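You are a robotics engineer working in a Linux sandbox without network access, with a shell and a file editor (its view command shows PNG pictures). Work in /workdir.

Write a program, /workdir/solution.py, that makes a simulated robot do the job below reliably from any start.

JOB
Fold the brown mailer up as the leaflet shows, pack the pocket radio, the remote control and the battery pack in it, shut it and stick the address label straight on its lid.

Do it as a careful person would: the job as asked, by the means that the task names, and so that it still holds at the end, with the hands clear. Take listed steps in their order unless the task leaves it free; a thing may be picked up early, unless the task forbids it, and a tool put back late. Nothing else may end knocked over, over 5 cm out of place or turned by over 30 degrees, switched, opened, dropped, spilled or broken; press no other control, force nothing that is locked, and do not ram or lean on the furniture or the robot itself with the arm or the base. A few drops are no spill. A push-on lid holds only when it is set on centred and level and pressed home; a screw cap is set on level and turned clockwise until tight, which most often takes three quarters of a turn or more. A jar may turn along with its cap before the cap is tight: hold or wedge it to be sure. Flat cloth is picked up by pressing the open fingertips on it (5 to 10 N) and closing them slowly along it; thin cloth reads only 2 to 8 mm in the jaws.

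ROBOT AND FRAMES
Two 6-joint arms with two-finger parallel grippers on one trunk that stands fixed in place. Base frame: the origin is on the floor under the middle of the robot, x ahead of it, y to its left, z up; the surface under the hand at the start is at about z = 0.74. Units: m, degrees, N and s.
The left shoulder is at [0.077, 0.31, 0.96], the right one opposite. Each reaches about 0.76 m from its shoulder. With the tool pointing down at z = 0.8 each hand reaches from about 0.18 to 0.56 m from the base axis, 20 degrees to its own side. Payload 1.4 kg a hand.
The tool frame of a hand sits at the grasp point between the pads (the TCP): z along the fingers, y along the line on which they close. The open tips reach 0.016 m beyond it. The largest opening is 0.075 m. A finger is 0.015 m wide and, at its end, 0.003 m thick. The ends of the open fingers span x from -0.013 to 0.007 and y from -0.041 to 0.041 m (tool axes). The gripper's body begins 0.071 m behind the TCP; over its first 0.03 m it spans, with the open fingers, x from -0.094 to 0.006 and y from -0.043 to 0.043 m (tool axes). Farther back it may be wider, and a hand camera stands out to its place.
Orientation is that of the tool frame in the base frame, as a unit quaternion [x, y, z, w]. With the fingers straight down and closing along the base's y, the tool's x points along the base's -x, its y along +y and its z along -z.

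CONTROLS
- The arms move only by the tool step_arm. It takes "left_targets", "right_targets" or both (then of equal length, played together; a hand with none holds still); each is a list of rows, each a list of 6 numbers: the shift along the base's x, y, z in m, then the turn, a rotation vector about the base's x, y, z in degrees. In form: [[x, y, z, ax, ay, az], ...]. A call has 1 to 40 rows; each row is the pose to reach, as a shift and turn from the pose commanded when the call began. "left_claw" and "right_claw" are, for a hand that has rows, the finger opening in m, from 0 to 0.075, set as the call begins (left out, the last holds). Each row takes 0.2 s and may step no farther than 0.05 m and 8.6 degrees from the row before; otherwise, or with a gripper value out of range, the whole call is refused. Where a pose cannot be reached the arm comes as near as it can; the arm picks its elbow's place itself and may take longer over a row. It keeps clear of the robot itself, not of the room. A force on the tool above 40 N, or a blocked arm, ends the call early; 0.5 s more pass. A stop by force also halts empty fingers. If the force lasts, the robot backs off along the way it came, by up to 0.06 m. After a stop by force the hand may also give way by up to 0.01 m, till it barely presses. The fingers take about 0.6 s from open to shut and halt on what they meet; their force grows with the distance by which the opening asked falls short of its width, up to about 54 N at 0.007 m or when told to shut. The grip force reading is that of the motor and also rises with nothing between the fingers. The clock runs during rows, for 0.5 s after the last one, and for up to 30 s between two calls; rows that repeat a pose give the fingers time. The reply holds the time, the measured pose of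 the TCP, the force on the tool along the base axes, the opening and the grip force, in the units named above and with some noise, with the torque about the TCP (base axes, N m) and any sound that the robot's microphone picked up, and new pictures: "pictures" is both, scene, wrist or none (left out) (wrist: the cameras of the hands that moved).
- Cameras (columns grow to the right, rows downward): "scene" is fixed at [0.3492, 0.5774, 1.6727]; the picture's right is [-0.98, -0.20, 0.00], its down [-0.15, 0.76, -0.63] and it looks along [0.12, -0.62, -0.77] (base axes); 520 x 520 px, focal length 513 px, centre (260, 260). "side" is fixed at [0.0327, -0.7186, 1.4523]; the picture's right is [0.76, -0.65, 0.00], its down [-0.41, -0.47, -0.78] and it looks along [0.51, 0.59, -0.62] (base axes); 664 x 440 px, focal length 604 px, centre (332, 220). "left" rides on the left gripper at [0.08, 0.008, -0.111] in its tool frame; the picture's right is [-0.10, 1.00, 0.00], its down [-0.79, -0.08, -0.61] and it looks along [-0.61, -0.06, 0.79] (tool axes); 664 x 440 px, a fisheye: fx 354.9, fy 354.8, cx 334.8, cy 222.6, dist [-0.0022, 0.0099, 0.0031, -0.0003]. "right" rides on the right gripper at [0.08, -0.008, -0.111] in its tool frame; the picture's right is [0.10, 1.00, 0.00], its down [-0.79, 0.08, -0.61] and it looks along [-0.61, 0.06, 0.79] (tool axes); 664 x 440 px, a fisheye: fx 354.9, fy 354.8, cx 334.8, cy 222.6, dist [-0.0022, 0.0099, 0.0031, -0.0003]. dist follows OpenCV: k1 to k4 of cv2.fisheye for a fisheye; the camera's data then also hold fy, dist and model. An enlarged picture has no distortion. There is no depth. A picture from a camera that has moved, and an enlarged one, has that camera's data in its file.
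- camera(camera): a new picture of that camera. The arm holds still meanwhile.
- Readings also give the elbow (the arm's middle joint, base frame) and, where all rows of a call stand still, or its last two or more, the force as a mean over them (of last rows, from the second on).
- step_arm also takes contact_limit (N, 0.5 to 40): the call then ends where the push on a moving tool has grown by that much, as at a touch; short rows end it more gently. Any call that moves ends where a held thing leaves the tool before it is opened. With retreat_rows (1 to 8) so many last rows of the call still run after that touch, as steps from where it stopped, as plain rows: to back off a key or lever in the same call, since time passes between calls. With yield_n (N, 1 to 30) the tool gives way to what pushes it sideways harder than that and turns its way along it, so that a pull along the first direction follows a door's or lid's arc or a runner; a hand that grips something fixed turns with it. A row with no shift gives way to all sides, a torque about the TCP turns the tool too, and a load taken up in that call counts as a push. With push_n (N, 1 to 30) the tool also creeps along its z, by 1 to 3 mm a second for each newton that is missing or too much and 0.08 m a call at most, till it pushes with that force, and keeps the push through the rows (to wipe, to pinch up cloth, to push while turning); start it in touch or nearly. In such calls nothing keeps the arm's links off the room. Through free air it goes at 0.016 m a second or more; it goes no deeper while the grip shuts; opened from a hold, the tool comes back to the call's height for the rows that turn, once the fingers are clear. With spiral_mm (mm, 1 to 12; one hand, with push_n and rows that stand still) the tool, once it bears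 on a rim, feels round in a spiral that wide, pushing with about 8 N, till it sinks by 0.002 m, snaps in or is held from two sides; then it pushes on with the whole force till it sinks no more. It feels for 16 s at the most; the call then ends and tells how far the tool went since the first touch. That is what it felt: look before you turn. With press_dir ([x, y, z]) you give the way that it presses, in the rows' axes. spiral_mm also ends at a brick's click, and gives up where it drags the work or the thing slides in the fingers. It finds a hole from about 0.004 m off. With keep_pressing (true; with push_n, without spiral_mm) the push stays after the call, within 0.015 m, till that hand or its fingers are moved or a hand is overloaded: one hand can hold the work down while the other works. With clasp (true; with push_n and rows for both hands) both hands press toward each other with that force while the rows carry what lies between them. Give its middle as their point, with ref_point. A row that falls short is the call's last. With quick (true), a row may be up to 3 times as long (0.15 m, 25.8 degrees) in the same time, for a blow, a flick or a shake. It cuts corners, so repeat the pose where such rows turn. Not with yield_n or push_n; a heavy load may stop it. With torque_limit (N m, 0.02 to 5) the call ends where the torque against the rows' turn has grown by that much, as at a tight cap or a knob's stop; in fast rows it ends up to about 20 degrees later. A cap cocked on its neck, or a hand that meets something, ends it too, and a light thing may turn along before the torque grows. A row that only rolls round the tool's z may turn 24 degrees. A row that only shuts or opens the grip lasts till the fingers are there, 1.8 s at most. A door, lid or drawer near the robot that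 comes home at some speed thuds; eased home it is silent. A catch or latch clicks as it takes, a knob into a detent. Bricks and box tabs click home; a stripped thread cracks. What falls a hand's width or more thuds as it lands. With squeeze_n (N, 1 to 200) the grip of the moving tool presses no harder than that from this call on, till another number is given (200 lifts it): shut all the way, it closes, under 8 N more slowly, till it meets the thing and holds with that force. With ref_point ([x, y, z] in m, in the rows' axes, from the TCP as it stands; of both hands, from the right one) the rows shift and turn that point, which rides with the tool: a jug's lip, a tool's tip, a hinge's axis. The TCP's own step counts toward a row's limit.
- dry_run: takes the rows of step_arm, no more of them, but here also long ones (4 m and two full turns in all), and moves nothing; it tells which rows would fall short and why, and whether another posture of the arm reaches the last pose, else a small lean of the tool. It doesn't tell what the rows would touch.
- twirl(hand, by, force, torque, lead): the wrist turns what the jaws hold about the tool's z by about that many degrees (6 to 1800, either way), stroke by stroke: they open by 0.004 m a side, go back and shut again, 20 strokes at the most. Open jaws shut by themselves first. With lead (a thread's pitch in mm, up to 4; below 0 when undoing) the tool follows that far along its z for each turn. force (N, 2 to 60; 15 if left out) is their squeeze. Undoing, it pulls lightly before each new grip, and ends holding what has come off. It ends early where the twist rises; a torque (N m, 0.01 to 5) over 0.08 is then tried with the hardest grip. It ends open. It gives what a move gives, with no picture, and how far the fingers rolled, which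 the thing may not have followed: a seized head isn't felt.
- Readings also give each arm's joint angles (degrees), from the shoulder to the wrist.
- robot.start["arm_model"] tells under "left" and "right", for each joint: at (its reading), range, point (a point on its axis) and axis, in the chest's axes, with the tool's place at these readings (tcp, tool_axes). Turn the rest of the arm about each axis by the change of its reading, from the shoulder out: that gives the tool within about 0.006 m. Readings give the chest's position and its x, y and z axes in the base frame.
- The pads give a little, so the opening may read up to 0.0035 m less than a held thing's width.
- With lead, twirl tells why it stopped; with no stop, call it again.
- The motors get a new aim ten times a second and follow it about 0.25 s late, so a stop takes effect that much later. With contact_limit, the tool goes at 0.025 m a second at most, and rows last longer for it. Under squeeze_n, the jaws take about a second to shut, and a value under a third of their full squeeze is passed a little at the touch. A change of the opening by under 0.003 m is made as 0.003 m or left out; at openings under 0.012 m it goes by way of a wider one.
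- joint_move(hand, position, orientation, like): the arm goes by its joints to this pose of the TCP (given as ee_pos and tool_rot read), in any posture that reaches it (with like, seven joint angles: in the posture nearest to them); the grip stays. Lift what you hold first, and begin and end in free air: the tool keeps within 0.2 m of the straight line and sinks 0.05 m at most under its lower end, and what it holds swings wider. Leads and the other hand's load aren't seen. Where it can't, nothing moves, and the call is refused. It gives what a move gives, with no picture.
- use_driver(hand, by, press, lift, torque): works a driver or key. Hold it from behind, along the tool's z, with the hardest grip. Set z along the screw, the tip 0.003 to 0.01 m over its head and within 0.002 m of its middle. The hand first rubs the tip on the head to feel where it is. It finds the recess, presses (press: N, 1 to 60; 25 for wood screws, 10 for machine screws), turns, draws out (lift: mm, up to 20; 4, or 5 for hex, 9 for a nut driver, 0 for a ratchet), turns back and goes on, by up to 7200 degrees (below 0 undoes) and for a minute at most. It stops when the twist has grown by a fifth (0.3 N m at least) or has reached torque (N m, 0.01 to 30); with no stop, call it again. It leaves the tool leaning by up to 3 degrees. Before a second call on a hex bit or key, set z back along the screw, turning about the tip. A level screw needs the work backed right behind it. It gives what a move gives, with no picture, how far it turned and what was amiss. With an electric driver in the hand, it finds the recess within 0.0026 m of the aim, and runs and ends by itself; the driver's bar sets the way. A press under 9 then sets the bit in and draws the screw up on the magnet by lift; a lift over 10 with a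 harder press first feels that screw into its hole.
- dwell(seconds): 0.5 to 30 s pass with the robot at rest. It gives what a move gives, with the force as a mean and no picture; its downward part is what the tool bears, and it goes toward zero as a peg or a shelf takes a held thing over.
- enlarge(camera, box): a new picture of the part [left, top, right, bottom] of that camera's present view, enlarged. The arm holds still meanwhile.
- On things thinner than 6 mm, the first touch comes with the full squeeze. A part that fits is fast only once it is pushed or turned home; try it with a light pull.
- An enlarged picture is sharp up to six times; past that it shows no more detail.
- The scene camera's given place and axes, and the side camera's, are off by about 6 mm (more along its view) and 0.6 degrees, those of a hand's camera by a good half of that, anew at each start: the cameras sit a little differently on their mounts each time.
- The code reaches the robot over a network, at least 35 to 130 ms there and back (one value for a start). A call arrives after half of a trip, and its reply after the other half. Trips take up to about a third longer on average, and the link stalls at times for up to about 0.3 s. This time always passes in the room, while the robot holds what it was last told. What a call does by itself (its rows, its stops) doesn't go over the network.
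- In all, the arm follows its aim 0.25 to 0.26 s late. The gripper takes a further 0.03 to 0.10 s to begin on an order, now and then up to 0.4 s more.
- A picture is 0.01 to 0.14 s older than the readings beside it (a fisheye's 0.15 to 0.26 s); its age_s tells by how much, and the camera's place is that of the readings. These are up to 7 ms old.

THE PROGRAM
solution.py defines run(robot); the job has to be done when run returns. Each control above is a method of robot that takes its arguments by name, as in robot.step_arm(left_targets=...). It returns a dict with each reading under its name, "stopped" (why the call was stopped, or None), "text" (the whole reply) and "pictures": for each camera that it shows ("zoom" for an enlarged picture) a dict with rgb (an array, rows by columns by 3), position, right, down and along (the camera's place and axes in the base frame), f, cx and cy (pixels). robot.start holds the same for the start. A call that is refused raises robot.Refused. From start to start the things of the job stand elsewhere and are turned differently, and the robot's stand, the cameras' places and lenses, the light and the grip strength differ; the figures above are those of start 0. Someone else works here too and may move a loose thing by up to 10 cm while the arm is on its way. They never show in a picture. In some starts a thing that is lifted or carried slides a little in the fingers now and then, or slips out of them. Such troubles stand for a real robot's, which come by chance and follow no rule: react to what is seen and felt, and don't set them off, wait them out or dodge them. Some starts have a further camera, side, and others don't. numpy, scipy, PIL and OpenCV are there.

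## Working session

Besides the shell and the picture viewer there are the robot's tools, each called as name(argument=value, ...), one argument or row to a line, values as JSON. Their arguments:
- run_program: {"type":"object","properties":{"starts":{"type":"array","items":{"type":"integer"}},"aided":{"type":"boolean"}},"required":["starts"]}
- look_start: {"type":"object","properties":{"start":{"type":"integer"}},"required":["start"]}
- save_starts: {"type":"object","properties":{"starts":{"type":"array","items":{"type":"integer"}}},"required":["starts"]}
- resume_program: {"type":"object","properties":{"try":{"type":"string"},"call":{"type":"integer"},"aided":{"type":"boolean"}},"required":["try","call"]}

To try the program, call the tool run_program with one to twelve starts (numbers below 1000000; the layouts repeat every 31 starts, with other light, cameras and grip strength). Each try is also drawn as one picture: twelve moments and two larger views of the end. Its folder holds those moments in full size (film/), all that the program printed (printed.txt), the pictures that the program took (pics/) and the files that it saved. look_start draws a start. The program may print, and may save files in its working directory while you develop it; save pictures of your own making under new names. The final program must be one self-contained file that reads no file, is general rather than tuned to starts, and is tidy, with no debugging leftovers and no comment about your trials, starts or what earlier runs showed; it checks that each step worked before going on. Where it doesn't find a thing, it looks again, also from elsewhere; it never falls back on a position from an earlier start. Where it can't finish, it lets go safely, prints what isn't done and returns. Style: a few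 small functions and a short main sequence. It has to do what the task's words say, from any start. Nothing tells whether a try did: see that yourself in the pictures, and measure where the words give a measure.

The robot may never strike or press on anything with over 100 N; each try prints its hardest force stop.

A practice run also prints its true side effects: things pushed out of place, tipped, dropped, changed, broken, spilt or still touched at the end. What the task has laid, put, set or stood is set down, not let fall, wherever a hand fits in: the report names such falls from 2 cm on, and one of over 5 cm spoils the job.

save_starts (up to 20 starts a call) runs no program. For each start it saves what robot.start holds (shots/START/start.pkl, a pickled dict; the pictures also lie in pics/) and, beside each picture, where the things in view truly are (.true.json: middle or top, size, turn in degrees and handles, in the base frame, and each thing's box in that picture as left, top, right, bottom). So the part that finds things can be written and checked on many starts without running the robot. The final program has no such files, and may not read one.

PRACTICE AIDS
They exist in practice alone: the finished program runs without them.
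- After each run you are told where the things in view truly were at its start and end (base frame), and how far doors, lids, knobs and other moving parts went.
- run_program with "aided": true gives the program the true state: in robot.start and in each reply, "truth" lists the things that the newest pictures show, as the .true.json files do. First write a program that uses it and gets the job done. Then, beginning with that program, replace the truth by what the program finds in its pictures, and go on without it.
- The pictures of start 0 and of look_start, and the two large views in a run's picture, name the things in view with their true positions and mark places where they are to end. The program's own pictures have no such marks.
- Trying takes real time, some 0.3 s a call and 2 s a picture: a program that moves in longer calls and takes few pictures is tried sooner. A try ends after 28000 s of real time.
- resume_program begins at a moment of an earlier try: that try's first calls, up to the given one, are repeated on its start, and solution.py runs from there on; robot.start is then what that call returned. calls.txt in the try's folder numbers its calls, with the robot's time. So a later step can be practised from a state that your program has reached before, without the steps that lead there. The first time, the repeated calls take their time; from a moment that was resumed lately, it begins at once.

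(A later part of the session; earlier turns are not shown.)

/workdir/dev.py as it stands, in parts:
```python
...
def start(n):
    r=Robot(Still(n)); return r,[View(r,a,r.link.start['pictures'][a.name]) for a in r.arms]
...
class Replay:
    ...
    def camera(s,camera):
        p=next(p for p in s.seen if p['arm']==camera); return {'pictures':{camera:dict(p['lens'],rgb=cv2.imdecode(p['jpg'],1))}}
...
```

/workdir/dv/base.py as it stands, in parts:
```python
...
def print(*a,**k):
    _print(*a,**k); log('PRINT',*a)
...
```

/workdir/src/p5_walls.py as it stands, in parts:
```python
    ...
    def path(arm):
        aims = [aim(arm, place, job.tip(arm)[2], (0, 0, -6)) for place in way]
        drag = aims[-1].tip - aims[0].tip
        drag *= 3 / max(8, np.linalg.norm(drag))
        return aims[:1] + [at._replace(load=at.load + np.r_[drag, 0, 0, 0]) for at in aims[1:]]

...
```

View /workdir/runs/151_start1031/film.png

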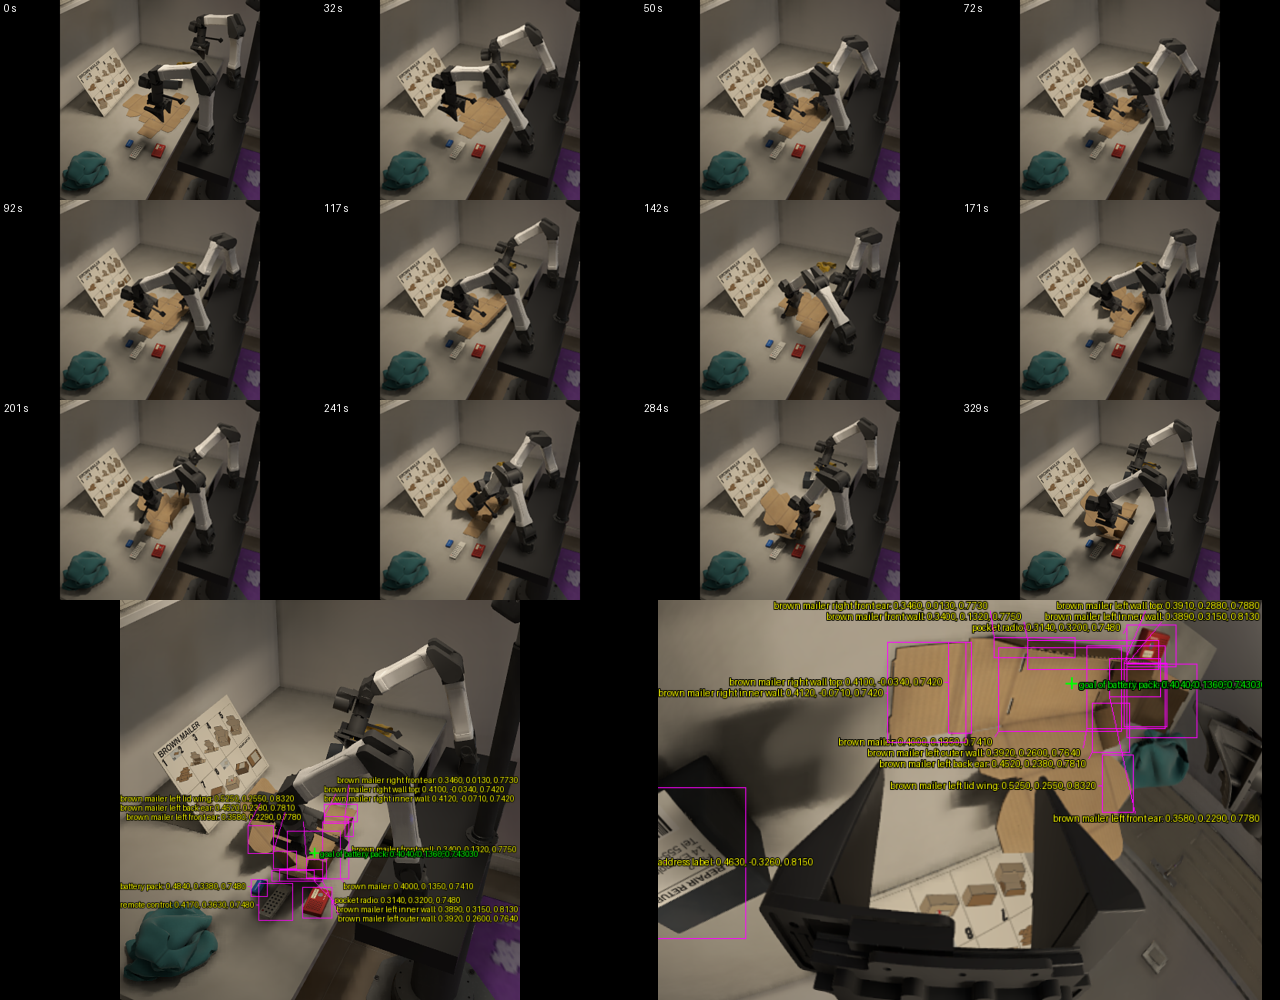

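```bash
cd /workdir; cat src/p5_walls.py; sed -n 1,122p src/p6_sides.py
```

```text
# ---------------------------------------------------------------- front and back wall

WALL = 67.5
FRONT, BACK = vec(0, -54, 1.3), vec(0, 54, 1.3)


def ray(angle):
    """Direction from the front hinge along a wall that is folded up by that angle."""
    return vec(0, -cos(angle), sin(angle))


def slide_flat(job, shift):
    """Bear on the flat mailer with both hands and drag it; the fingertips creep, so they go a third farther."""
    way = [Place(*job.box.pose + share * shift) for share in np.linspace(0, 1.35, 7)]

    def aim(arm, place, z, force=(0, 0, 0), hold=None):
        y, pitch = hold or holds[arm]
        return place.aim((arm.side * 125, y, z), closing_x(arm.side, 0, pitch), force)

    def merit(arm, hold):
        aims = [aim(arm, place, z, hold=hold) for place in (way[0], way[-1]) for z in (3, 90)]
        return min(headroom(job, arm, aims, 20), 20) - hold[0] / 40 - abs(hold[1]) / 10

    def path(arm):
        aims = [aim(arm, place, job.tip(arm)[2], (0, 0, -6)) for place in way]
        drag = aims[-1].tip - aims[0].tip
        drag *= 3 / max(8, np.linalg.norm(drag))
        return aims[:1] + [at._replace(load=at.load + np.r_[drag, 0, 0, 0]) for at in aims[1:]]

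    holds = {arm: max(product((0, 85), (0, 15, -15, -30)), key=partial(merit, arm)) for arm in job.arms}
    job.travel({arm: aim(arm, way[0], 90) for arm in job.arms}, claw=20)
    job.press({arm: aim(arm, way[0], 3) for arm in job.arms}, 6)
    job.both(path, step=10, turn=3, rest=1)
    job.both(lambda arm: [aim(arm, way[-1], z) for z in (15, 90)], step=20)
    job.mailer.put(*job.box.pose + shift)


def lay_out(job):
    """Bring the flat mailer square before the robot, with its front wall on the table."""
    turn = np.interp(job.edge, (260, 350), (0, 14))
    x = max(job.edge + 135 + turn / 2, np.clip(job.fold["x"], 380, 400))
    job.review()
    for _ in range(6):
        before = state_at(job.box.pose)
        shift = vec(x, roomy_y(job, x, -90 - turn, -75), -90 - turn) - job.box.pose
        if (abs(shift) < (10, 25, 8 - turn / 4)).all():
            return
        slide_flat(job, shift / max(1, *abs(shift) / (70, 60, 25)))
        job.review(before)
    raise Trouble("the mailer would not slide into place")


def pry_front(job, along, pitch):
    """Grip the flat front wall between its hinge and its edge, and roll it up a little."""
    arm, box, inner = job.right, job.box, vec(0, -37.5, 0)

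    def aim(point, tilt, at, push=0, torque=0):
        return box.aim(point, closing_y(1, -tilt, pitch), (0, 0, -push), (torque, 0, 0), at)

    foot = vec(along, -49.5, 0)
    job.travel({arm: aim(foot + 70 * Z, -2, inner)}, claw=75)
    job.go(arm, aim(foot + 16 * Z, -2, inner))
    job.go(arm, aim(foot + 2 * Z, -2, inner), step=5)
    foot[2] = job.tip(arm, inner)[2]
    job.go(arm, aim(foot, -2, inner, 20, .75))
    job.go(arm, aim(foot, -2, .95 * inner, 20, .75), claw=WALL - 6, squeeze=16, rest=4)
    inner = inner * arm.opening / 75
    foot = job.tip(arm, inner)
    job.go(arm, *[aim(foot, tilt, inner, 20, -.2 * (tilt > -2)) for tilt in range(-2, 39, 2)], step=4, rest=3)
    job.go(arm, aim(foot, 38, inner), claw=75, rest=2)
    job.go(arm, aim(foot + (0, -10, 25), 38, inner), aim(foot + (0, -10, 70), 12, inner))


def pinch_front(job, along, pitch):
    """Close on the edge of the slanting front wall and follow it up; returns the radius of the pinch."""
    arm, box, start, lean = job.right, job.box, job.fold["front"], 15
    depth = (WALL * sin(start) - 4.7 + 6 * sin(pitch)) / cos(lean)

    def span(angle):
        return max(3, depth * cos(angle + lean) / sin(angle + lean) + 3)

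    def aim(angle, opening, gap=0):
        edge = FRONT + along * X + WALL * ray(angle)
        return box.aim(edge - depth * ray(90 - lean) + (opening / 2 - gap) * ray(180 - lean),
                       closing_y(1, lean, pitch), (0, 0, -3 * (angle > start)))

    opening = min(75, span(start) + 18)
    ready, back = aim(start, opening, 9), box.axes @ ray(90 - lean)
    job.travel({arm: ready.shifted(max(25, depth + 15) * back + 35 * Z)}, claw=opening)
    job.go(arm, ready.shifted(max(15, depth + 10) * back), ready.shifted(15 * back), step=18)
    job.go(arm, ready, step=3)
    job.go(arm, aim(start, span(start)), claw=0, squeeze=25, rest=3)
    if start < 46:
        job.go(arm, *[aim(angle, span(angle)) for angle in np.arange(start + 4, 50, 4)], step=6)
    job.go(arm, *[aim(angle, span(angle)) for angle in np.linspace(max(49, start), 75, 8)[1:]],
           claw=0, squeeze=200, step=6, rest=2)
    return min(WALL - 8, (job.tip(arm)[2] - 1.3) / sin(75))


def raise_front(job):
    """Work the front wall up until the right hand holds it deep between its fingers."""
    arm = job.right
    for attempt in range(12):
        along, angle = (60, 45, 70)[attempt % 3], job.fold["front"]
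        if angle < 11:
            pry_front(job, along, (-20, -14, -26)[attempt % 3] - max(0, job.fold["x"] - 430) / 7)
            job.expect("front", 12, 8)
        else:
            radius = pinch_front(job, 60, -20 if angle < 34 else -30)
            if arm.opening > 1 and angle >= 34:
                job.expect("front", 75, 6)
                return
            if arm.opening > 1:
                def aim(angle, roll, *load):
                    return job.box.aim(FRONT + 60 * X + radius * ray(angle), closing_y(1, roll, -20), *load)
                job.go(arm, *[aim(t, 86 - t, (0, 0, -5), (-.25, 0, 0)) for t in (80, 85, 90)], rest=15)
                job.go(arm, *[aim(t, 15) for t in (80, 70, 60, 50)])
            job.expect("front", 44 if arm.opening > 1 else angle)
            job.let_go(arm, 50, 50)
        job.review()
    raise Trouble("the front wall would not come up")


class Pinch:
    """A hand's hold on the front wall, by which it steadies, tilts or slides the mailer."""

    def __init__(self, job, arm, pitch):
        self.job, self.arm, self.pitch = job, arm, pitch
        self.along, self.radius = job.tip(arm)[0], (job.tip(arm)[2] - 1.3) / sin(job.fold["front"])

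    def aim(self, angle, push=0, rest=87):
        return self.job.box.aim(FRONT + self.along * X + self.radius * ray(angle), closing_y(self.arm.side, 90 - angle, self.pitch),
                                (0, 0, -push), (-.41 * np.radians(angle - rest), 0, 0))

    def slide(self, x, y, yaw, angle, rest=87):
        job = self.job
        job.go(self.arm, self.aim(angle, 0, rest))
        job.mailer.put(x, y, yaw)
        job.go(self.arm, self.aim(angle, 0, rest), step=12, turn=3)
        job.expect("front", angle, 4)
        self.steady(angle, rest)

    def steady(self, angle, rest=87):
        """Bear down, and have the other hand see where the mailer has come to lie."""
        self.job.go(self.arm, self.aim(angle, 10, rest), rest=1)
        self.job.look(self.job.other(self.arm))
        self.along = self.job.tip(self.arm)[0]

    def release(self):
        """Bend the wall past upright, to make good what its crease has lost, and let it go."""
        self.job.go(self.arm, self.aim(95, 5), rest=8)
        self.job.go(self.arm, self.aim(87))
        self.job.let_go(self.arm, 30, 100)
        self.job.expect("front", 86, 5)


def hold_down(job, point, force):
    """Pin a flat panel to the table with the left hand, which leans out of the right one's way."""
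    aim = job.box.aim((*point, 3), pointing(-1, 42, 5, Y))
    job.travel({job.left: aim.shifted(job.box.axes @ (-40, 0, 125))}, claw=0)
    job.go(job.left, aim.shifted(90 * Z))
    job.press({job.left: aim}, force)


def work_place(job):
    """A pose of the mailer with raised walls that both hands reach well."""
    x = max(385, job.edge + 75)
    return x, roomy_y(job, x, -92, -75), -92


def raise_back(job):
    """Crease the back wall: pin the lid, and carry the base up and over by the front wall."""
    arm, pinch = job.right, Pinch(job, job.right, -30)
    x = max(375, job.edge + 20) - 54
    pinch.slide(x, roomy_y(job, x, -95, -75), -95, 80, 50)
    hold_down(job, (-50, 155), 18)
    box, pinned, hinge, extra = job.box, job.tip(job.left)[1], BACK + pinch.along * X, 0

    def aim(lift, effort=1):
        wall = np.interp(lift, (0, 10, 50, 90, 145), (82, 86, 102, 106, 114))
        force = effort * ((np.interp(lift, (0, 50, 90, 145), (1, 3, 5.5, 6.5)) + extra) * ray(lift + 90)
                          - np.interp(lift, (5, 20, 50), (0, 6, 9)) * ray(lift))
        lever = pinch.radius * ray(wall)
        return box.aim(hinge + 106 * ray(lift) + lever, closing_y(1, 90 - wall, -30), force, np.cross(force, lever) / 1e3)

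    job.go(arm, aim(0, 0), aim(6, 0))
    for low, high in zip((6, 20, 35, 50, 65, 80, 95, 105), (20, 35, 50, 65, 80, 95, 105, 112)):
        job.go(arm, *map(aim, np.linspace(low, high, 4)[1:]))
        hinge[1] = BACK[1] + job.tip(job.left)[1] - pinned
        _, y, z = box.axes.T @ arm.pose()[1][:, 2]
        _, y, z = job.tip(arm) - pinch.radius * ray(np.degrees(np.arctan2(-z, y))) - hinge
        extra = np.clip(extra + .4 * (high - np.degrees(np.arctan2(z, -y))), -4, 8)
        if arm.opening < 1:
            raise Trouble("the front wall slipped from the fingers")
    job.go(arm, aim(112), rest=15)
    extra = 0
    job.go(arm, *[aim(lift, max(0, lift - 50) / 70) for lift in range(105, 44, -5)])
    job.go(job.left, job.left.aim.slack(), job.left.aim.shifted(50 * Z), job.left.aim.shifted(box.axes @ (-100, -15, 107)),
           job.left.aim.shifted(box.axes @ (-170, -115, 130)))
    goal = work_place(job)
    box = Place(*(box.pose + goal) / 2)
    job.go(arm, *[aim(lift, 0) for lift in range(40, -1, -5)])
    job.mailer.put(*box.pose)
    job.expect("back", 49, 10)
    job.step_back(job.left)
    pinch.slide(*goal, 80, 55)
    if job.fold["back"] < 38:
        raise Trouble("the back wall did not take its crease")


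def overbend_front(job):
    """Press the front wall nearly flat on the base, so that it springs back to upright."""
    arm, along, outer = job.right, job.tip(job.right)[0], vec(0, 17, 0)
    hold_down(job, (-34, 28), 24)
    pin = job.left.aim

    def push(angle, effort=1):
        """The pad's friction turns the push toward the pin and the table, so that the mailer doesn't slew."""
        slant = np.interp(angle, (125, 160), (.3, 0)) * (X + ray(angle))
        return effort * .41 * np.radians(.42 * angle + 9.3) / .052 * (ray(angle + 90) - slant)

    def aim(angle, effort=1, more=0):
        point = FRONT + along * X + 52 * ray(angle) + (1.3 + max(0, 15.5 * cos(angle))) * ray(angle - 90)
        return job.box.aim(point, closing_y(1, 0, -42), push(angle, effort) - more * Z, at=outer)

    def sweep(angles, efforts, **options):
        job.move({arm: list(map(aim, angles, efforts)),
                  job.left: [pin._replace(load=pin.load - np.r_[job.box.axes @ (push(*a) * (.6, .6, 0)), 0, 0, 0])
                             for a in zip(angles, efforts)]}, **options)

    sweep([80], [1], claw={arm: 34}, rest=1)
    sweep(np.linspace(85, 170, 15), np.ones(15), rest=1)
    for more in (5, 10, 14, 18, 22):
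        if arm.strain < 29:
            job.go(arm, aim(170, 1, more), rest=3)
    job.go(arm, rest=12)
    angles = np.linspace(165, 76, 16)
    sweep(angles, np.clip((angles - 88) / 77, 0, 1))
    job.move({arm: [arm.aim.shifted(60 * Z)], job.left: [pin.slack(), pin.shifted(90 * Z), pin.shifted(job.box.axes @ (-130, -20, 130))]})
    job.expect("front", 87, 8)
    ears = "left front ear", "right front ear"
    for name in ears:
        job.expect(name, -45, 0)
    job.review({"front": 75} | dict.fromkeys(ears, 0))
    if not 80 < job.fold["front"] < 108:
        raise Trouble("the front wall does not stay up")


def raise_walls(job):
    if job.fold["front"] < 11:
        lay_out(job)
    raise_front(job)
    if job.fold["back"] < 38:
        raise_back(job)
    else:
        Pinch(job, job.right, -30).slide(*work_place(job), 80, 55)
    overbend_front(job)


# ---------------------------------------------------------------- ears and side walls

def beside(job, arm, x, z, lean, opening=0, force=(0, 0), y=-15, pitch=-28):
    """Aim for a hand's inner finger at its side wall; x and the force count outward and up."""
    s = arm.side
    return job.box.aim((s * x, y, z), closing_x(s, lean, pitch), (s * force[0], 0, force[1]), at=(0, s * opening / 2, 0))


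def back_axes(angle):
    """Directions up the back wall and out of its inner face."""
    return vec(0, cos(angle), sin(angle)), vec(0, -sin(angle), cos(angle))


def grab_front(job, arm):
    """Take the upright front wall between the fingers."""
    angle = job.fold["front"]

    def aim(radius):
        return job.box.aim(FRONT + arm.side * 55 * X + radius * ray(angle), closing_y(arm.side, 90 - angle, -26))

    job.travel({arm: aim(120)}, claw=35)
    job.go(arm, aim(33), step=20)
    job.go(arm, claw=0, squeeze=200, rest=3)
    if arm.opening < 1:
        raise Trouble("the fingers missed the front wall")
    return Pinch(job, arm, -26)


def side_place(job, arm):
    """Where the mailer gives a hand room to work at its side."""
    x, now = max(395, job.edge + 75), job.box.pose
    if arm is job.left:
        return x, roomy_y(job, x, -90, -70), -90

    def merit(pose):
        job.mailer.put(*pose)
        aims = [beside(job, arm, *point, 50, y=-25) for point in ((270, 55), (250, 27), (215, 20))]
        room = headroom(job, arm, aims + [ear_aim(job, arm, 0, 20, shift=30 * X + 15 * Z)])
        return min(room, 15) + min(leeway(job, now, pose), 15) / 2 - abs(pose[1]) / 25 - abs(pose[2] + 90) / 5 - (pose[0] - x) / 10

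    best = max(product((x, x + 20), range(-20, 141, 16), (-98, -90)), key=merit)
    job.mailer.put(*now)
    return best


def ear_aim(job, arm, angle, gap=6, push=0, shift=0, nearer=0):
    """Aim for the shut fingers behind a back ear that is folded by that angle."""
    out, (up, inward) = arm.side * X, back_axes(job.fold["back"])
    along, ahead = out * cos(angle) + inward * sin(angle), inward * cos(angle) - out * sin(angle)
    bearing = np.interp(angle, (0, 40, 80, 110, 140), (5, 15, 45, 62, 72))
    radius = np.interp(angle, (20, 70, 112, 146), (37, 31, 31, 37)) - nearer
    return job.box.aim(BACK + 95 * out + 30 * up + radius * along - gap * ahead + shift,
                       pointing(arm.side, np.interp(angle, (80, 140), (55, 42)), bearing, -X), push * ahead)


def fold_back_ear(job, arm, more):
    """Sweep a back ear round, well past square; with more, farther and nearer its crease."""
    name, out, aim = arm.name + " back ear", arm.side * X, partial(ear_aim, job, arm, nearer=more / 2)
    start, top = max(0, job.fold[name] - 10), 148 + more
    job.travel({arm: aim(start, 20, shift=55 * out + 85 * Z)}, claw=0)
    job.go(arm, aim(start, 20, shift=30 * out + 15 * Z), aim(start, 20), step=20)
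    job.go(arm, *[aim(angle, 6, 2.5) for angle in np.arange(start, 81, 10)],
           *[aim(angle, 4, np.interp(angle, (110, 146), (2.5, 4))) for angle in np.linspace(90, top, 6)], step=12, rest=10)
    job.go(arm, *map(aim, np.linspace(top, 65, 6)), aim(60, 20, shift=10 * out + 45 * Z), step=12)


def fold_front_ear(job, arm, more):
    """The same for a front ear, with the front wall held just short of upright."""
    name, out = arm.name + " front ear", arm.side * X
    start, top = job.fold[name], 158 + more

    def aim(angle, height=34, push=0):
        across, inward = 30 * cos(angle) + 13 * sin(angle), 30 * sin(angle) - 9 * cos(angle)
        return job.box.aim(FRONT + (95 + across) * out + height * ray(83) + inward * ray(173), closing_y(arm.side, 7, -35),
                           push * (ray(173) * cos(angle) - out * sin(angle)))

    job.travel({arm: aim(start - 30, 110)}, claw=0)
    job.go(arm, aim(start - 30), step=20)
    job.go(arm, *[aim(angle, push=2) for angle in np.linspace(start - 15, top, 12)], step=12, rest=4)
    job.go(arm, *map(aim, np.linspace(top, 65, 6)), aim(60, 110), step=12)


def raise_outer(job, arm, pinch):
    """Lift the mailer by its front wall, slip the fingers under the side panel and bend that up."""
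    def aim(*where, **more):
        return beside(job, arm, *where, **more)

    held = pinch.aim(83, 8)
    job.travel({arm: aim(275, 120, 30)}, claw=0)
    job.move({pinch.arm: [held.slack(), held.shifted(50 * Z)], arm: [arm.aim, aim(270, 55, 50, y=-25)]})
    job.go(arm, aim(250, 27, 50, y=-25), aim(215, 20, 50, y=-25), step=15)
    job.move({pinch.arm: [held.slack(), held], arm: [aim(213, 32, 50, y=-20), aim(205, 55, 50)]}, step=10)
    job.go(arm, aim(182, 85, 50), aim(140, 92, 50, force=(-1.5, 0)), aim(100, 85, 50, force=(-2, 0)), step=15, rest=12)
    job.go(arm, aim(140, 90, 50), aim(190, 70, 50), aim(235, 110, 45), aim(220, 170, 35), step=20)
    job.expect(arm.name + " outer", 40, 15)
    job.expect(arm.name + " top", 3, 5)


def fold_side(job, arm):
    """Fold one side's ears in and its outer wall up, while the other hand holds the front wall."""
    pinch = grab_front(job, job.other(arm))
    pinch.slide(*side_place(job, arm), 83)
    for part, fold in ("front ear", fold_front_ear), ("back ear", fold_back_ear):
        name = f"{arm.name} {part}"
        for more in 0, 6, 10:
            before = job.fold[name]
            if before < 74:
                fold(job, arm, more)
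                job.expect(name, 80, 0)
                job.step_back(arm, claw=75)
                pinch.steady(83)
                job.expect(name, job.ear_angle(name) or before, 0)
        if job.fold[name] < 66:
            raise Trouble(f"the {name} would not fold")
    name = arm.name + " outer"
    if job.fold[name] < 28:
        raise_outer(job, arm, pinch)
    pinch.release()
    job.review({name: 0})
    if job.fold[name] < 28:
```

```bash
cd /workdir && cat > campics.py <<'E'
import glob,os,sys
from PIL import Image, ImageDraw
run,a,b=sys.argv[1],int(sys.argv[2]),int(sys.argv[3])
calls=[l.split() for l in open(f'runs/{run}/calls.txt')]
print(' '.join(f"{c[0]}:{c[1]}{'C' if c[3]=='camera' else ''}" for c in calls if a<=int(c[0])<=b))
cams=[c for c in calls if c[3]=='camera']
pics=sorted(p for p in glob.glob(f'runs/{run}/pics/*.png') if not os.path.basename(p).startswith('000'))
sel=[(c,p) for c,p in zip(cams,pics) if a<=int(c[0])<=b]
W,H=400,265; n=len(sel)
im=Image.new('RGB',(W*min(4,n),H*((n+3)//4)))
for i,(c,p) in enumerate(sel):
    q=Image.open(p).convert('RGB').resize((W,H)); ImageDraw.Draw(q).text((4,4),f"call {c[0]} {os.path.basename(p)}",fill=(255,255,0)); im.paste(q,(i%4*W,i//4*H))
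im.save('/tmp/m.png')
E
python3 campics.py 151_start1031 125 190
```

```text
125:219.8 126:223.6 127:226.8 128:230.4 129:231.4 130:231.4C 131:233.2 132:234.9 133:241.3 134:244.5 135:246.2 136:247.2 137:247.2C 138:248.8 139:250.5 140:252.3 141:254.5 142:259.2 143:262.6 144:265.1 145:266.1 146:267.5 147:268.6 148:272.2 149:272.3C 150:272.3C 151:276.3 152:277.9 153:279.4 154:280.6 155:283.8 156:284.9 157:284.9C 158:288.5 159:289.8 160:291.4 161:292.3 162:293.7 163:294.8 164:296.2 165:297.6 166:298.5 167:299.9 168:301.2 169:302.6 170:303.9 171:307.5 172:307.5C 173:307.6C 174:311.8 175:313.4 176:314.9 177:316.1 178:317.4 179:318.6 180:320.0 181:321.3 182:324.7 183:324.8C 184:324.9C 185:326.9 186:327.0C 187:327.1C 188:329.2 189:329.2C 190:329.3C
```

View /tmp/m.png

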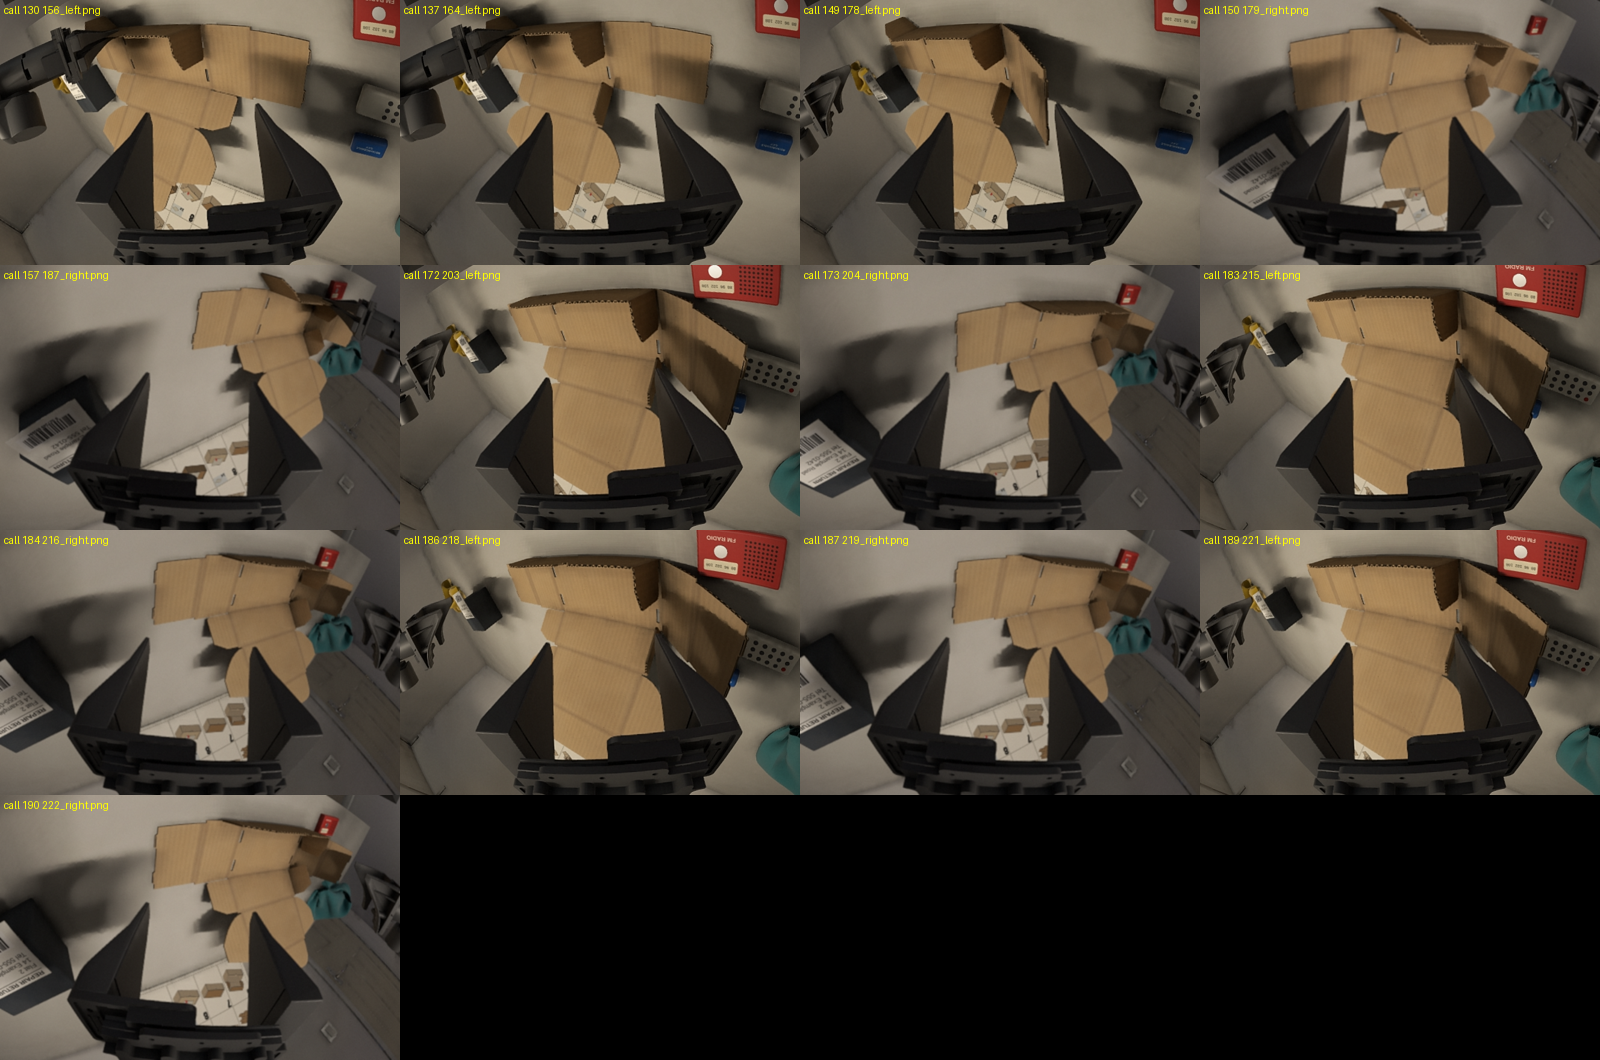

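```bash
cd /workdir && cp solution.py final_151.py && cat > peek.py <<'E'
def run(robot):
    for k in ("left_ee_pos","left_tool_rot","left_ft_force","left_wrist_torque","left_opening","left_joint angles","right_ee_pos","right_tool_rot","right_ft_force","right_opening","stopped"):
        print(k, robot.start.get(k))
    for c in ("scene","right","left","side"):
        try: robot.camera(camera=c)
        except Exception: pass
E
cp peek.py solution.py; cat > peekm.py <<'E'
from PIL import Image
import glob,sys
fs=sorted(glob.glob(f'runs/{sys.argv[1]}/pics/*.png'))[-4:]
im=Image.new('RGB',(1328,960))
for i,f in enumerate(fs):
    print(f); im.paste(Image.open(f).convert('RGB'),(i%2*664,i//2*520))
im.save('/tmp/m.png')
E
```

```text
(no output)
```

resume_program(
  try="151_start1031",
  call=159,
)

```text
start 1031: the program ran to its end; ended at 290 s after 4 calls; force stops 0; side effects: ml box front is still touched; ml box right front ear is still touched; picture: runs/152_start1031/film.png
truly, at the start (base frame, m): brown mailer middle [0.412, 0.006, 0.741], turned -97.0 degrees; pocket radio middle [0.314, 0.32, 0.748], turned -84.0 degrees; brown mailer inside top [0.416, 0.006, 0.743], turned -97.0 degrees; remote control middle [0.417, 0.363, 0.748], turned -92.0 degrees; battery pack middle [0.484, 0.338, 0.748], turned -85.0 degrees; address label middle [0.463, -0.326, 0.815], turned -75.0 degrees; brown mailer left front ear middle [0.341, 0.135, 0.741], turned to -0.0 degrees (shut 90.0, open 0.0); brown mailer left inner wall middle [0.438, 0.211, 0.741], turned to 0.0 degrees (shut 90.0, open 0.0); brown mailer left wall top middle [0.433, 0.175, 0.741], turned to 0.0 degrees (shut 90.0, open 0.0); brown mailer left outer wall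 middle [0.429, 0.138, 0.741], turned to -0.0 degrees (shut 90.0, open 0.0); label feeder middle [0.499, -0.316, 0.777], turned -75.0 degrees; brown mailer front wall middle [0.325, 0.017, 0.741], turned to 0.0 degrees (shut 90.0, open 0.0); brown mailer right inner wall middle [0.386, -0.199, 0.741], turned to 0.0 degrees (shut 90.0, open 0.0); brown mailer left back ear middle [0.513, 0.113, 0.741], turned to 0.0 degrees (shut 90.0, open 0.0); duster middle [0.495, -0.572, 0.761], its own corners [[0.571, -0.52, 0.741], [0.576, -0.598, 0.741], [0.42, -0.607, 0.741], [0.524, -0.53, 0.768]], 23% lying open; brown mailer right wall top middle [0.391, -0.162, 0.741], turned to 0.0 degrees (shut 90.0, open 0.0)
truly, at the end (base frame, m): brown mailer middle [0.395, 0.136, 0.742], turned -91.0 degrees; pocket radio middle [0.314, 0.32, 0.748], turned -84.0 degrees; brown mailer inside top [0.399, 0.136, 0.743], turned -91.0 degrees; remote control middle [0.417, 0.363, 0.748], turned -92.0 degrees; battery pack middle [0.484, 0.338, 0.748], turned -85.0 degrees; address label middle [0.463, -0.326, 0.815], turned -75.0 degrees; brown mailer right front ear middle [0.323, 0.022, 0.772], turned to -31.7 degrees (shut 90.0, open 0.0); brown mailer left front ear middle [0.362, 0.232, 0.777], turned to 88.1 degrees (shut 90.0, open 0.0); brown mailer front wall middle [0.337, 0.137, 0.775], turned to 83.6 degrees (shut 90.0, open 0.0); brown mailer left outer wall middle [0.396, 0.26, 0.764], turned to 41.2 degrees (shut 90.0, open 0.0); brown mailer right outer wall middle [0.393, 0.004, 0.742], turned to 0.3 degrees (shut 90.0, open 0.0); brown mailer left wall top middle [0.396, 0.288, 0.789], turned to 1.3 degrees (shut 90.0, open 0.0); brown mailer right wall top middle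 [0.393, -0.033, 0.742], turned to -0.1 degrees (shut 90.0, open 0.0); brown mailer left back ear middle [0.454, 0.235, 0.781], turned to 79.5 degrees (shut 90.0, open 0.0); brown mailer left inner wall middle [0.396, 0.315, 0.814], turned to 1.3 degrees (shut 90.0, open 0.0); brown mailer right inner wall middle [0.393, -0.07, 0.742], turned to -0.1 degrees (shut 90.0, open 0.0)
truly, parts that move: brown mailer left front ear turns from 90 (shut) to 0 (open) degrees: -0 at the start, -74 to 165.2 on the way, 88.1 at the end; brown mailer left inner wall turns from 90 (shut) to 0 (open) degrees: 0 at the start, -0.1 to 11.7 on the way, 1.3 at the end; brown mailer left wall top turns from 90 (shut) to 0 (open) degrees: 0 at the start, -0.1 to 12.4 on the way, 1.3 at the end; brown mailer left outer wall turns from 90 (shut) to 0 (open) degrees: -0 at the start, -0 to 82.7 on the way, 41.2 at the end; brown mailer front wall turns from 90 (shut) to 0 (open) degrees: 0 at the start, -2.3 to 159.9 on the way, 83.6 at the end; brown mailer right inner wall turns from 90 (shut) to 0 (open) degrees: 0 at the start, -0.1 to 0 on the way, -0.1 at the end; brown mailer left back ear turns from 90 (shut) to 0 (open) degrees: 0 at the start, 0 to 144.7 on the way, 79.5 at the end; brown mailer right wall top turns from 90 (shut) to 0 (open) degrees: 0 at the start, -0.1 to 0 on the way, -0.1 at the end
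left_ee_pos [0.3348, 0.2003, 0.7892]
left_tool_rot [0.687, 0.689, -0.112, 0.205]
left_ft_force [-1.3, -1.0, 7.4]
left_wrist_torque [0.16, 0.0, 0.02]
left_opening 0.0022
left_joint angles [14.9, 12.3, 0.0, 140.3, 12.7, 67.2, -72.0]
right_ee_pos [0.3037, 0.0336, 0.7829]
right_tool_rot [0.679, -0.67, -0.162, -0.252]
right_ft_force [-1.1, -0.4, 2.2]
right_opening 0.0
stopped None
```

resume_program(
  try="151_start1031",
  call=160,
)

```text
start 1031: the program ran to its end; ended at 292 s after 4 calls; force stops 1, the hardest at 40 N; side effects: ml box front is still touched; ml box right front ear is still touched; picture: runs/153_start1031/film.png
truly, at the start (base frame, m): brown mailer middle [0.412, 0.006, 0.741], turned -97.0 degrees; pocket radio middle [0.314, 0.32, 0.748], turned -84.0 degrees; brown mailer inside top [0.416, 0.006, 0.743], turned -97.0 degrees; remote control middle [0.417, 0.363, 0.748], turned -92.0 degrees; battery pack middle [0.484, 0.338, 0.748], turned -85.0 degrees; address label middle [0.463, -0.326, 0.815], turned -75.0 degrees; brown mailer left front ear middle [0.341, 0.135, 0.741], turned to -0.0 degrees (shut 90.0, open 0.0); brown mailer left inner wall middle [0.438, 0.211, 0.741], turned to 0.0 degrees (shut 90.0, open 0.0); brown mailer left wall top middle [0.433, 0.175, 0.741], turned to 0.0 degrees (shut 90.0, open 0.0); brown mailer left outer wall middle [0.429, 0.138, 0.741], turned to -0.0 degrees (shut 90.0, open 0.0); label feeder middle [0.499, -0.316, 0.777], turned -75.0 degrees; brown mailer front wall middle [0.325, 0.017, 0.741], turned to 0.0 degrees (shut 90.0, open 0.0); brown mailer right inner wall middle [0.386, -0.199, 0.741], turned to 0.0 degrees (shut 90.0, open 0.0); brown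 mailer left back ear middle [0.513, 0.113, 0.741], turned to 0.0 degrees (shut 90.0, open 0.0); duster middle [0.495, -0.572, 0.761], its own corners [[0.571, -0.52, 0.741], [0.576, -0.598, 0.741], [0.42, -0.607, 0.741], [0.524, -0.53, 0.768]], 23% lying open; brown mailer right wall top middle [0.391, -0.162, 0.741], turned to 0.0 degrees (shut 90.0, open 0.0)
truly, at the end (base frame, m): brown mailer middle [0.396, 0.136, 0.742], turned -90.0 degrees; pocket radio middle [0.314, 0.32, 0.748], turned -84.0 degrees; brown mailer inside top [0.4, 0.136, 0.744], turned -90.0 degrees; remote control middle [0.417, 0.363, 0.748], turned -92.0 degrees; battery pack middle [0.484, 0.338, 0.748], turned -85.0 degrees; address label middle [0.463, -0.326, 0.815], turned -75.0 degrees; brown mailer right front ear middle [0.338, 0.017, 0.775], turned to 0.1 degrees (shut 90.0, open 0.0); brown mailer left front ear middle [0.363, 0.232, 0.777], turned to 88.1 degrees (shut 90.0, open 0.0); brown mailer front wall middle [0.338, 0.136, 0.776], turned to 83.3 degrees (shut 90.0, open 0.0); brown mailer right outer wall middle [0.396, 0.003, 0.743], turned to 0.2 degrees (shut 90.0, open 0.0); brown mailer right wall top middle [0.396, -0.034, 0.743], turned to -0.1 degrees (shut 90.0, open 0.0); brown mailer left outer wall middle [0.397, 0.26, 0.764], turned to 41.1 degrees (shut 90.0, open 0.0); brown mailer right inner wall middle [0.395, -0.071, 0.743], turned to -0.1 degrees (shut 90.0, open 0.0); brown mailer left wall top middle [0.397, 0.288, 0.788], turned to 1.3 degrees (shut 90.0, open 0.0); brown mailer left back ear middle [0.455, 0.235, 0.781], turned to 79.5 degrees (shut 90.0, open 0.0); brown mailer left inner wall middle [0.397, 0.315, 0.814], turned to 1.3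 degrees (shut 90.0, open 0.0)
truly, parts that move: brown mailer left front ear turns from 90 (shut) to 0 (open) degrees: -0 at the start, -0 to 88.1 on the way, 88.1 at the end; brown mailer left inner wall turns from 90 (shut) to 0 (open) degrees: 0 at the start, 0 to 1.3 on the way, 1.3 at the end; brown mailer left wall top turns from 90 (shut) to 0 (open) degrees: 0 at the start, 0 to 1.3 on the way, 1.3 at the end; brown mailer left outer wall turns from 90 (shut) to 0 (open) degrees: -0 at the start, -0 to 41.2 on the way, 41.1 at the end; brown mailer front wall turns from 90 (shut) to 0 (open) degrees: 0 at the start, 0 to 83.6 on the way, 83.3 at the end; brown mailer right inner wall turns from 90 (shut) to 0 (open) degrees: 0 at the start, -0.1 to 0 on the way, -0.1 at the end; brown mailer left back ear turns from 90 (shut) to 0 (open) degrees: 0 at the start, 0 to 79.5 on the way, 79.5 at the end; brown mailer right wall top turns from 90 (shut) to 0 (open) degrees: 0 at the start, -0.1 to 0 on the way, -0.1 at the end
left_ee_pos [0.3364, 0.1987, 0.7904]
left_tool_rot [0.687, 0.687, -0.113, 0.208]
left_ft_force [-0.6, -0.1, -0.1]
left_wrist_torque [0.01, -0.01, 0.07]
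left_opening 0.0022
left_joint angles [14.9, 12.1, 0.0, 140.2, 12.4, 66.9, -71.8]
right_ee_pos [0.3282, 0.0045, 0.7864]
right_tool_rot [0.677, -0.672, -0.157, -0.257]
right_ft_force [0.1, 0.2, 0.2]
right_opening 0.0
stopped stopped in row 5 (left hand): the force on the tool passed its limit at 40 N (the readings are from after the stop); the commanded pose is now the measured one
```

```bash
cd /workdir && cp final_151.py solution.py; python3 peekm.py 153_start1031
```

```text
runs/153_start1031/pics/193_scene.png
runs/153_start1031/pics/194_right.png
runs/153_start1031/pics/195_left.png
runs/153_start1031/pics/196_side.png
```

View /tmp/m.png

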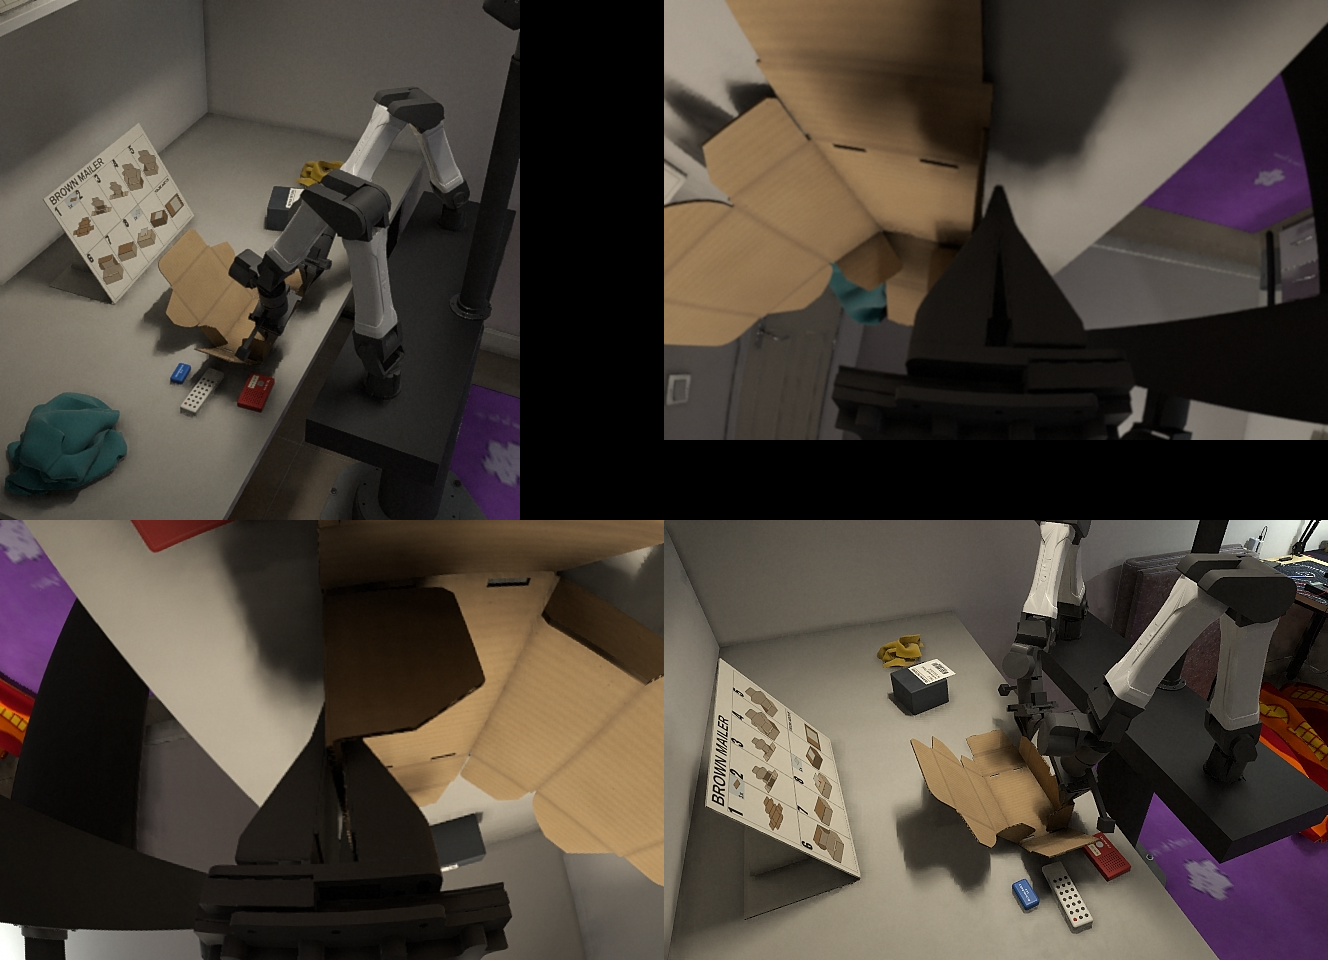

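```bash
cd /workdir && ls dv; wc -l dv/base.py; cat dv/base.py | cut -c1-200; cat dv/all.py
```

```text
all.py
base.py
cal.py
w.py
108 dv/base.py


import pickle, time, sys, glob, traceback, copy
np.set_printoptions(precision=1, suppress=True, linewidth=200)
LOG=open('log.txt','w',buffering=1)
import types; sys.modules['sol']=types.ModuleType('sol')
for _n,_c in list(globals().items()):
    if isinstance(_c,type) and _c.__module__==__name__: _c.__module__='sol'; setattr(sys.modules['sol'],_n,_c)
_print=print
def log(*a): _print(*a,file=LOG)
def short(n): return ''.join(w[0].upper() if w in('left','right') else w[:2] for w in n.split())
def print(*a,**k):
    _print(*a,**k); log('PRINT',*a)
class Link:
    def __init__(s, r): s.r=r; s.start=r.start; s.Refused=r.Refused; s.n=0; s.truth={}; s.last=r.start; s.pics=0
    def __getattr__(s, n):
        if n.startswith('__'): raise AttributeError(n)
        def f(**k):
            a=getattr(s.r,n)(**k); s.last=a if 'time_s' in a else s.last; s.call=a; s.n+=1; s.pics+=len(a.get('pictures') or ())
            if a.get('pictures'): s.truth.update({t['name']:t for t in a.get('truth') or ()})
            return a
        return f
def true_folds(T):
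    D={}
    for n,t in T.items():
        if 'now' in t:
            n=n[13:].replace(' wall top',' top').replace(' wall','').replace('tuck ','').replace('lid wing','wing'); D[n]=t['now']
    return D
def where():
    return '<'.join('%s:%d'%(f.name,f.lineno) for f in traceback.extract_stack()[::-1] if f.name not in('where','step_back','review','fold_left','fold_right','lock_left','lock_right','raise_walls','sh
def dump(job):
    link,job.link=job.link,None
    try: return pickle.dumps({k:v for k,v in job.__dict__.items() if k!='views'})
    finally: job.link=link
_look,_play,_View,_find=Job.look,Robot.play,View,find
SEEN=[]; CASES=[]; JOB=[]
class View(_View):
    def __init__(s,robot,arm,picture=None):
        super().__init__(robot,arm,picture); SEEN.append(dict(arm=arm.name,q=arm.q,read=arm.read,lens={k:v for k,v in s.lens.items() if k!='rgb'},jpg=cv2.imencode('.png',s.lens['rgb'])[1]))
def dlook(job,*a,**k):
    job.link.truth={}; SEEN.clear(); before=dump(job); b=dict(job.fold); t=time.process_time(); err=None
    try: r=_look(job,*a,**k)
    except Trouble as e: err=e
    T=job.link.truth; F=true_folds(T); m=T.get('brown mailer')
    CASES.append(dict(job=before,seen=list(SEEN),truth=copy.deepcopy(T),where=where(),after=dict(job.fold)))
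    txt=' '.join('%s=%.0f>%.0f(%s)~%.0f'%(short(n),b[n],job.fold[n],'%.0f'%F[n] if n in F else '?',job.mailer.doubt.get(n,0)) for n in job.mailer.panels if abs(job.fold[n])>2.5 or abs(F.get(n,0))>2.5)
    log('LOOK',len(CASES)-1,'#%d'%job.link.n,where(),'m%.2f'%getattr(job,'match',0),'%.1fs'%(time.process_time()-t),vec(b['x'],b['y'],b['yaw']),'>',job.box.pose,'err',job.box.pose-vec(m['centre'][0]*1
    if err: raise err
    return r
Job.look=dlook
_ear=Job.ear_angle
def dear(job,name):
    a=_ear(job,name); log('EAR',name,a,true_folds(job.link.truth).get(name)); return a
Job.ear_angle=dear
def dfind(job,arm,things,*a):
    job.link.truth={}; SEEN.clear(); before=dump(job)
    try: return _find(job,arm,things,*a)
    finally:
        T=job.link.truth; CASES.append(dict(job=before,seen=list(SEEN),truth=copy.deepcopy(T),where=where()))
        for n,t in things.items(): log('FIND',len(CASES)-1,len(SEEN),n,t.place.pose,t.place.pose-vec(*np.array(T[n]['centre'][:2])*1e3,T[n]['yaw']) if n in T else '?')
find=dfind
_sn=seen_near
def seen_near(view,thing,spot,*a):
    b=copy.deepcopy(thing); r=_sn(view,thing,spot,*a); w=where()
    if 'spot_in' not in w: CASES.append(dict(job=dump(JOB[0]),seen=SEEN[-1:],truth=copy.deepcopy(JOB[0].link.truth),where=w,thing=b,args=(spot,*a)))
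    log('NEAR',len(CASES)-1,w[15:55],r,thing.place.pose[:2]-spot,round(thing.state['yaw']),'m%.2f'%getattr(thing,'match',0)); return r
def keep(job,arm=None):
    job.link.truth={}; View(job,arm or job.right)
    CASES.append(dict(job=dump(job),seen=SEEN[-1:],truth=copy.deepcopy(job.link.truth),where=where())); log('KEEP',len(CASES)-1,where())
def dplay(job,rows,options):
    e=''
    try: _play(job,rows,options)
    except Trouble as x: e='!! '+str(x); raise
    finally:
        log('  #%d t%.0f'%(job.link.n,job.link.last['time_s']),where(),*['%s%s>%s o%.1f f%s s%.0f'%(a.name[0].upper(),job.box.local(rows[a][-1].tip).round().astype(int),job.tip(a).round().astype(int),
        if WATCH&{f.name for f in traceback.extract_stack()}: watch(job)
AT=[]; WATCH=set(); CAMS=['scene']
def watch(job):
    job.link.truth={}; last=job.link.last
    for c in CAMS:
        if c in job.link.start['pictures'] or c in('left','right','scene'): job.link.camera(camera=c)
    job.link.last=last
    T=job.link.truth; F=true_folds(T); m=T.get('brown mailer')
    def tb(n):
        if 'brown mailer '+n not in T or not m: return ''
        return ' %s@%s'%(short(n),Place(m['centre'][0]*1e3,m['centre'][1]*1e3,m['yaw']).local(np.array(T['brown mailer '+n]['centre'])*1e3).round(1))
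    log('    W',*[tb(n) for n in AT],' '.join('%s=%.0f'%(short(n),v) for n,v in F.items() if abs(v)>2.5 and (n in job.loose or abs(v-job.fold.get(n,0))>8)),(job.box.pose-vec(m['centre'][0]*1e3,m['cent
Robot.play=dplay
def drive(r,FROM=None,upto=99,steps=None):
    job=Job(Link(r)); JOB[:]=[job]; first=0; marks=[]; t0=time.time()
    if r.start['time_s']>0:
        for f in glob.glob(f'/workdir/runs/{FROM}_*/marks.pkl'):
            for t,k,n,state,pos in pickle.load(open(f,'rb')):
                if abs(t-r.start['time_s'])<.06 and np.allclose(pos,r.start['left_ee_pos'],atol=3e-4): job.__dict__.update(pickle.loads(state),link=job.link); first=k; job.link.n=n
        assert first,'no mark'
    try:
        for k,step in list(enumerate(STEPS))[first:upto] if steps is None else enumerate(steps,first):
            log('STEP',k,step.__name__); attempt(job,step)
            job.link.dwell(seconds=.5); marks.append((job.link.last['time_s'],k+1,job.link.n,dump(job),job.link.last['left_ee_pos'])); log('MARK',k+1,'call',job.link.n,'t',job.link.last['time_s'],'rea
        print('all done',job.link.n,'calls')
    except Trouble as e: print('FAILED',k,step.__name__,e); log('FAILED',e)
    except Exception: _print(traceback.format_exc()[-900:]); log(traceback.format_exc())
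    job.link.truth={}
    for c in job.link.start['pictures'] if 'truth' in r.start and r.start['time_s']==0 else ('scene','left','right'): job.link.camera(camera=c)
    T=job.link.truth; m=T.get('brown mailer')
    if m:
        B=Place(m['centre'][0]*1e3,m['centre'][1]*1e3,m['yaw']); log('END',B.pose,' '.join('%s=%.0f'%(short(n),v) for n,v in true_folds(T).items()),*['%s%s%+.0f'%(short(n),B.local(np.array(T[n]['centr
    pickle.dump(marks,open('marks.pkl','wb')); pickle.dump(CASES,open('cases.pkl','wb'))
def run(r): drive(r)
```

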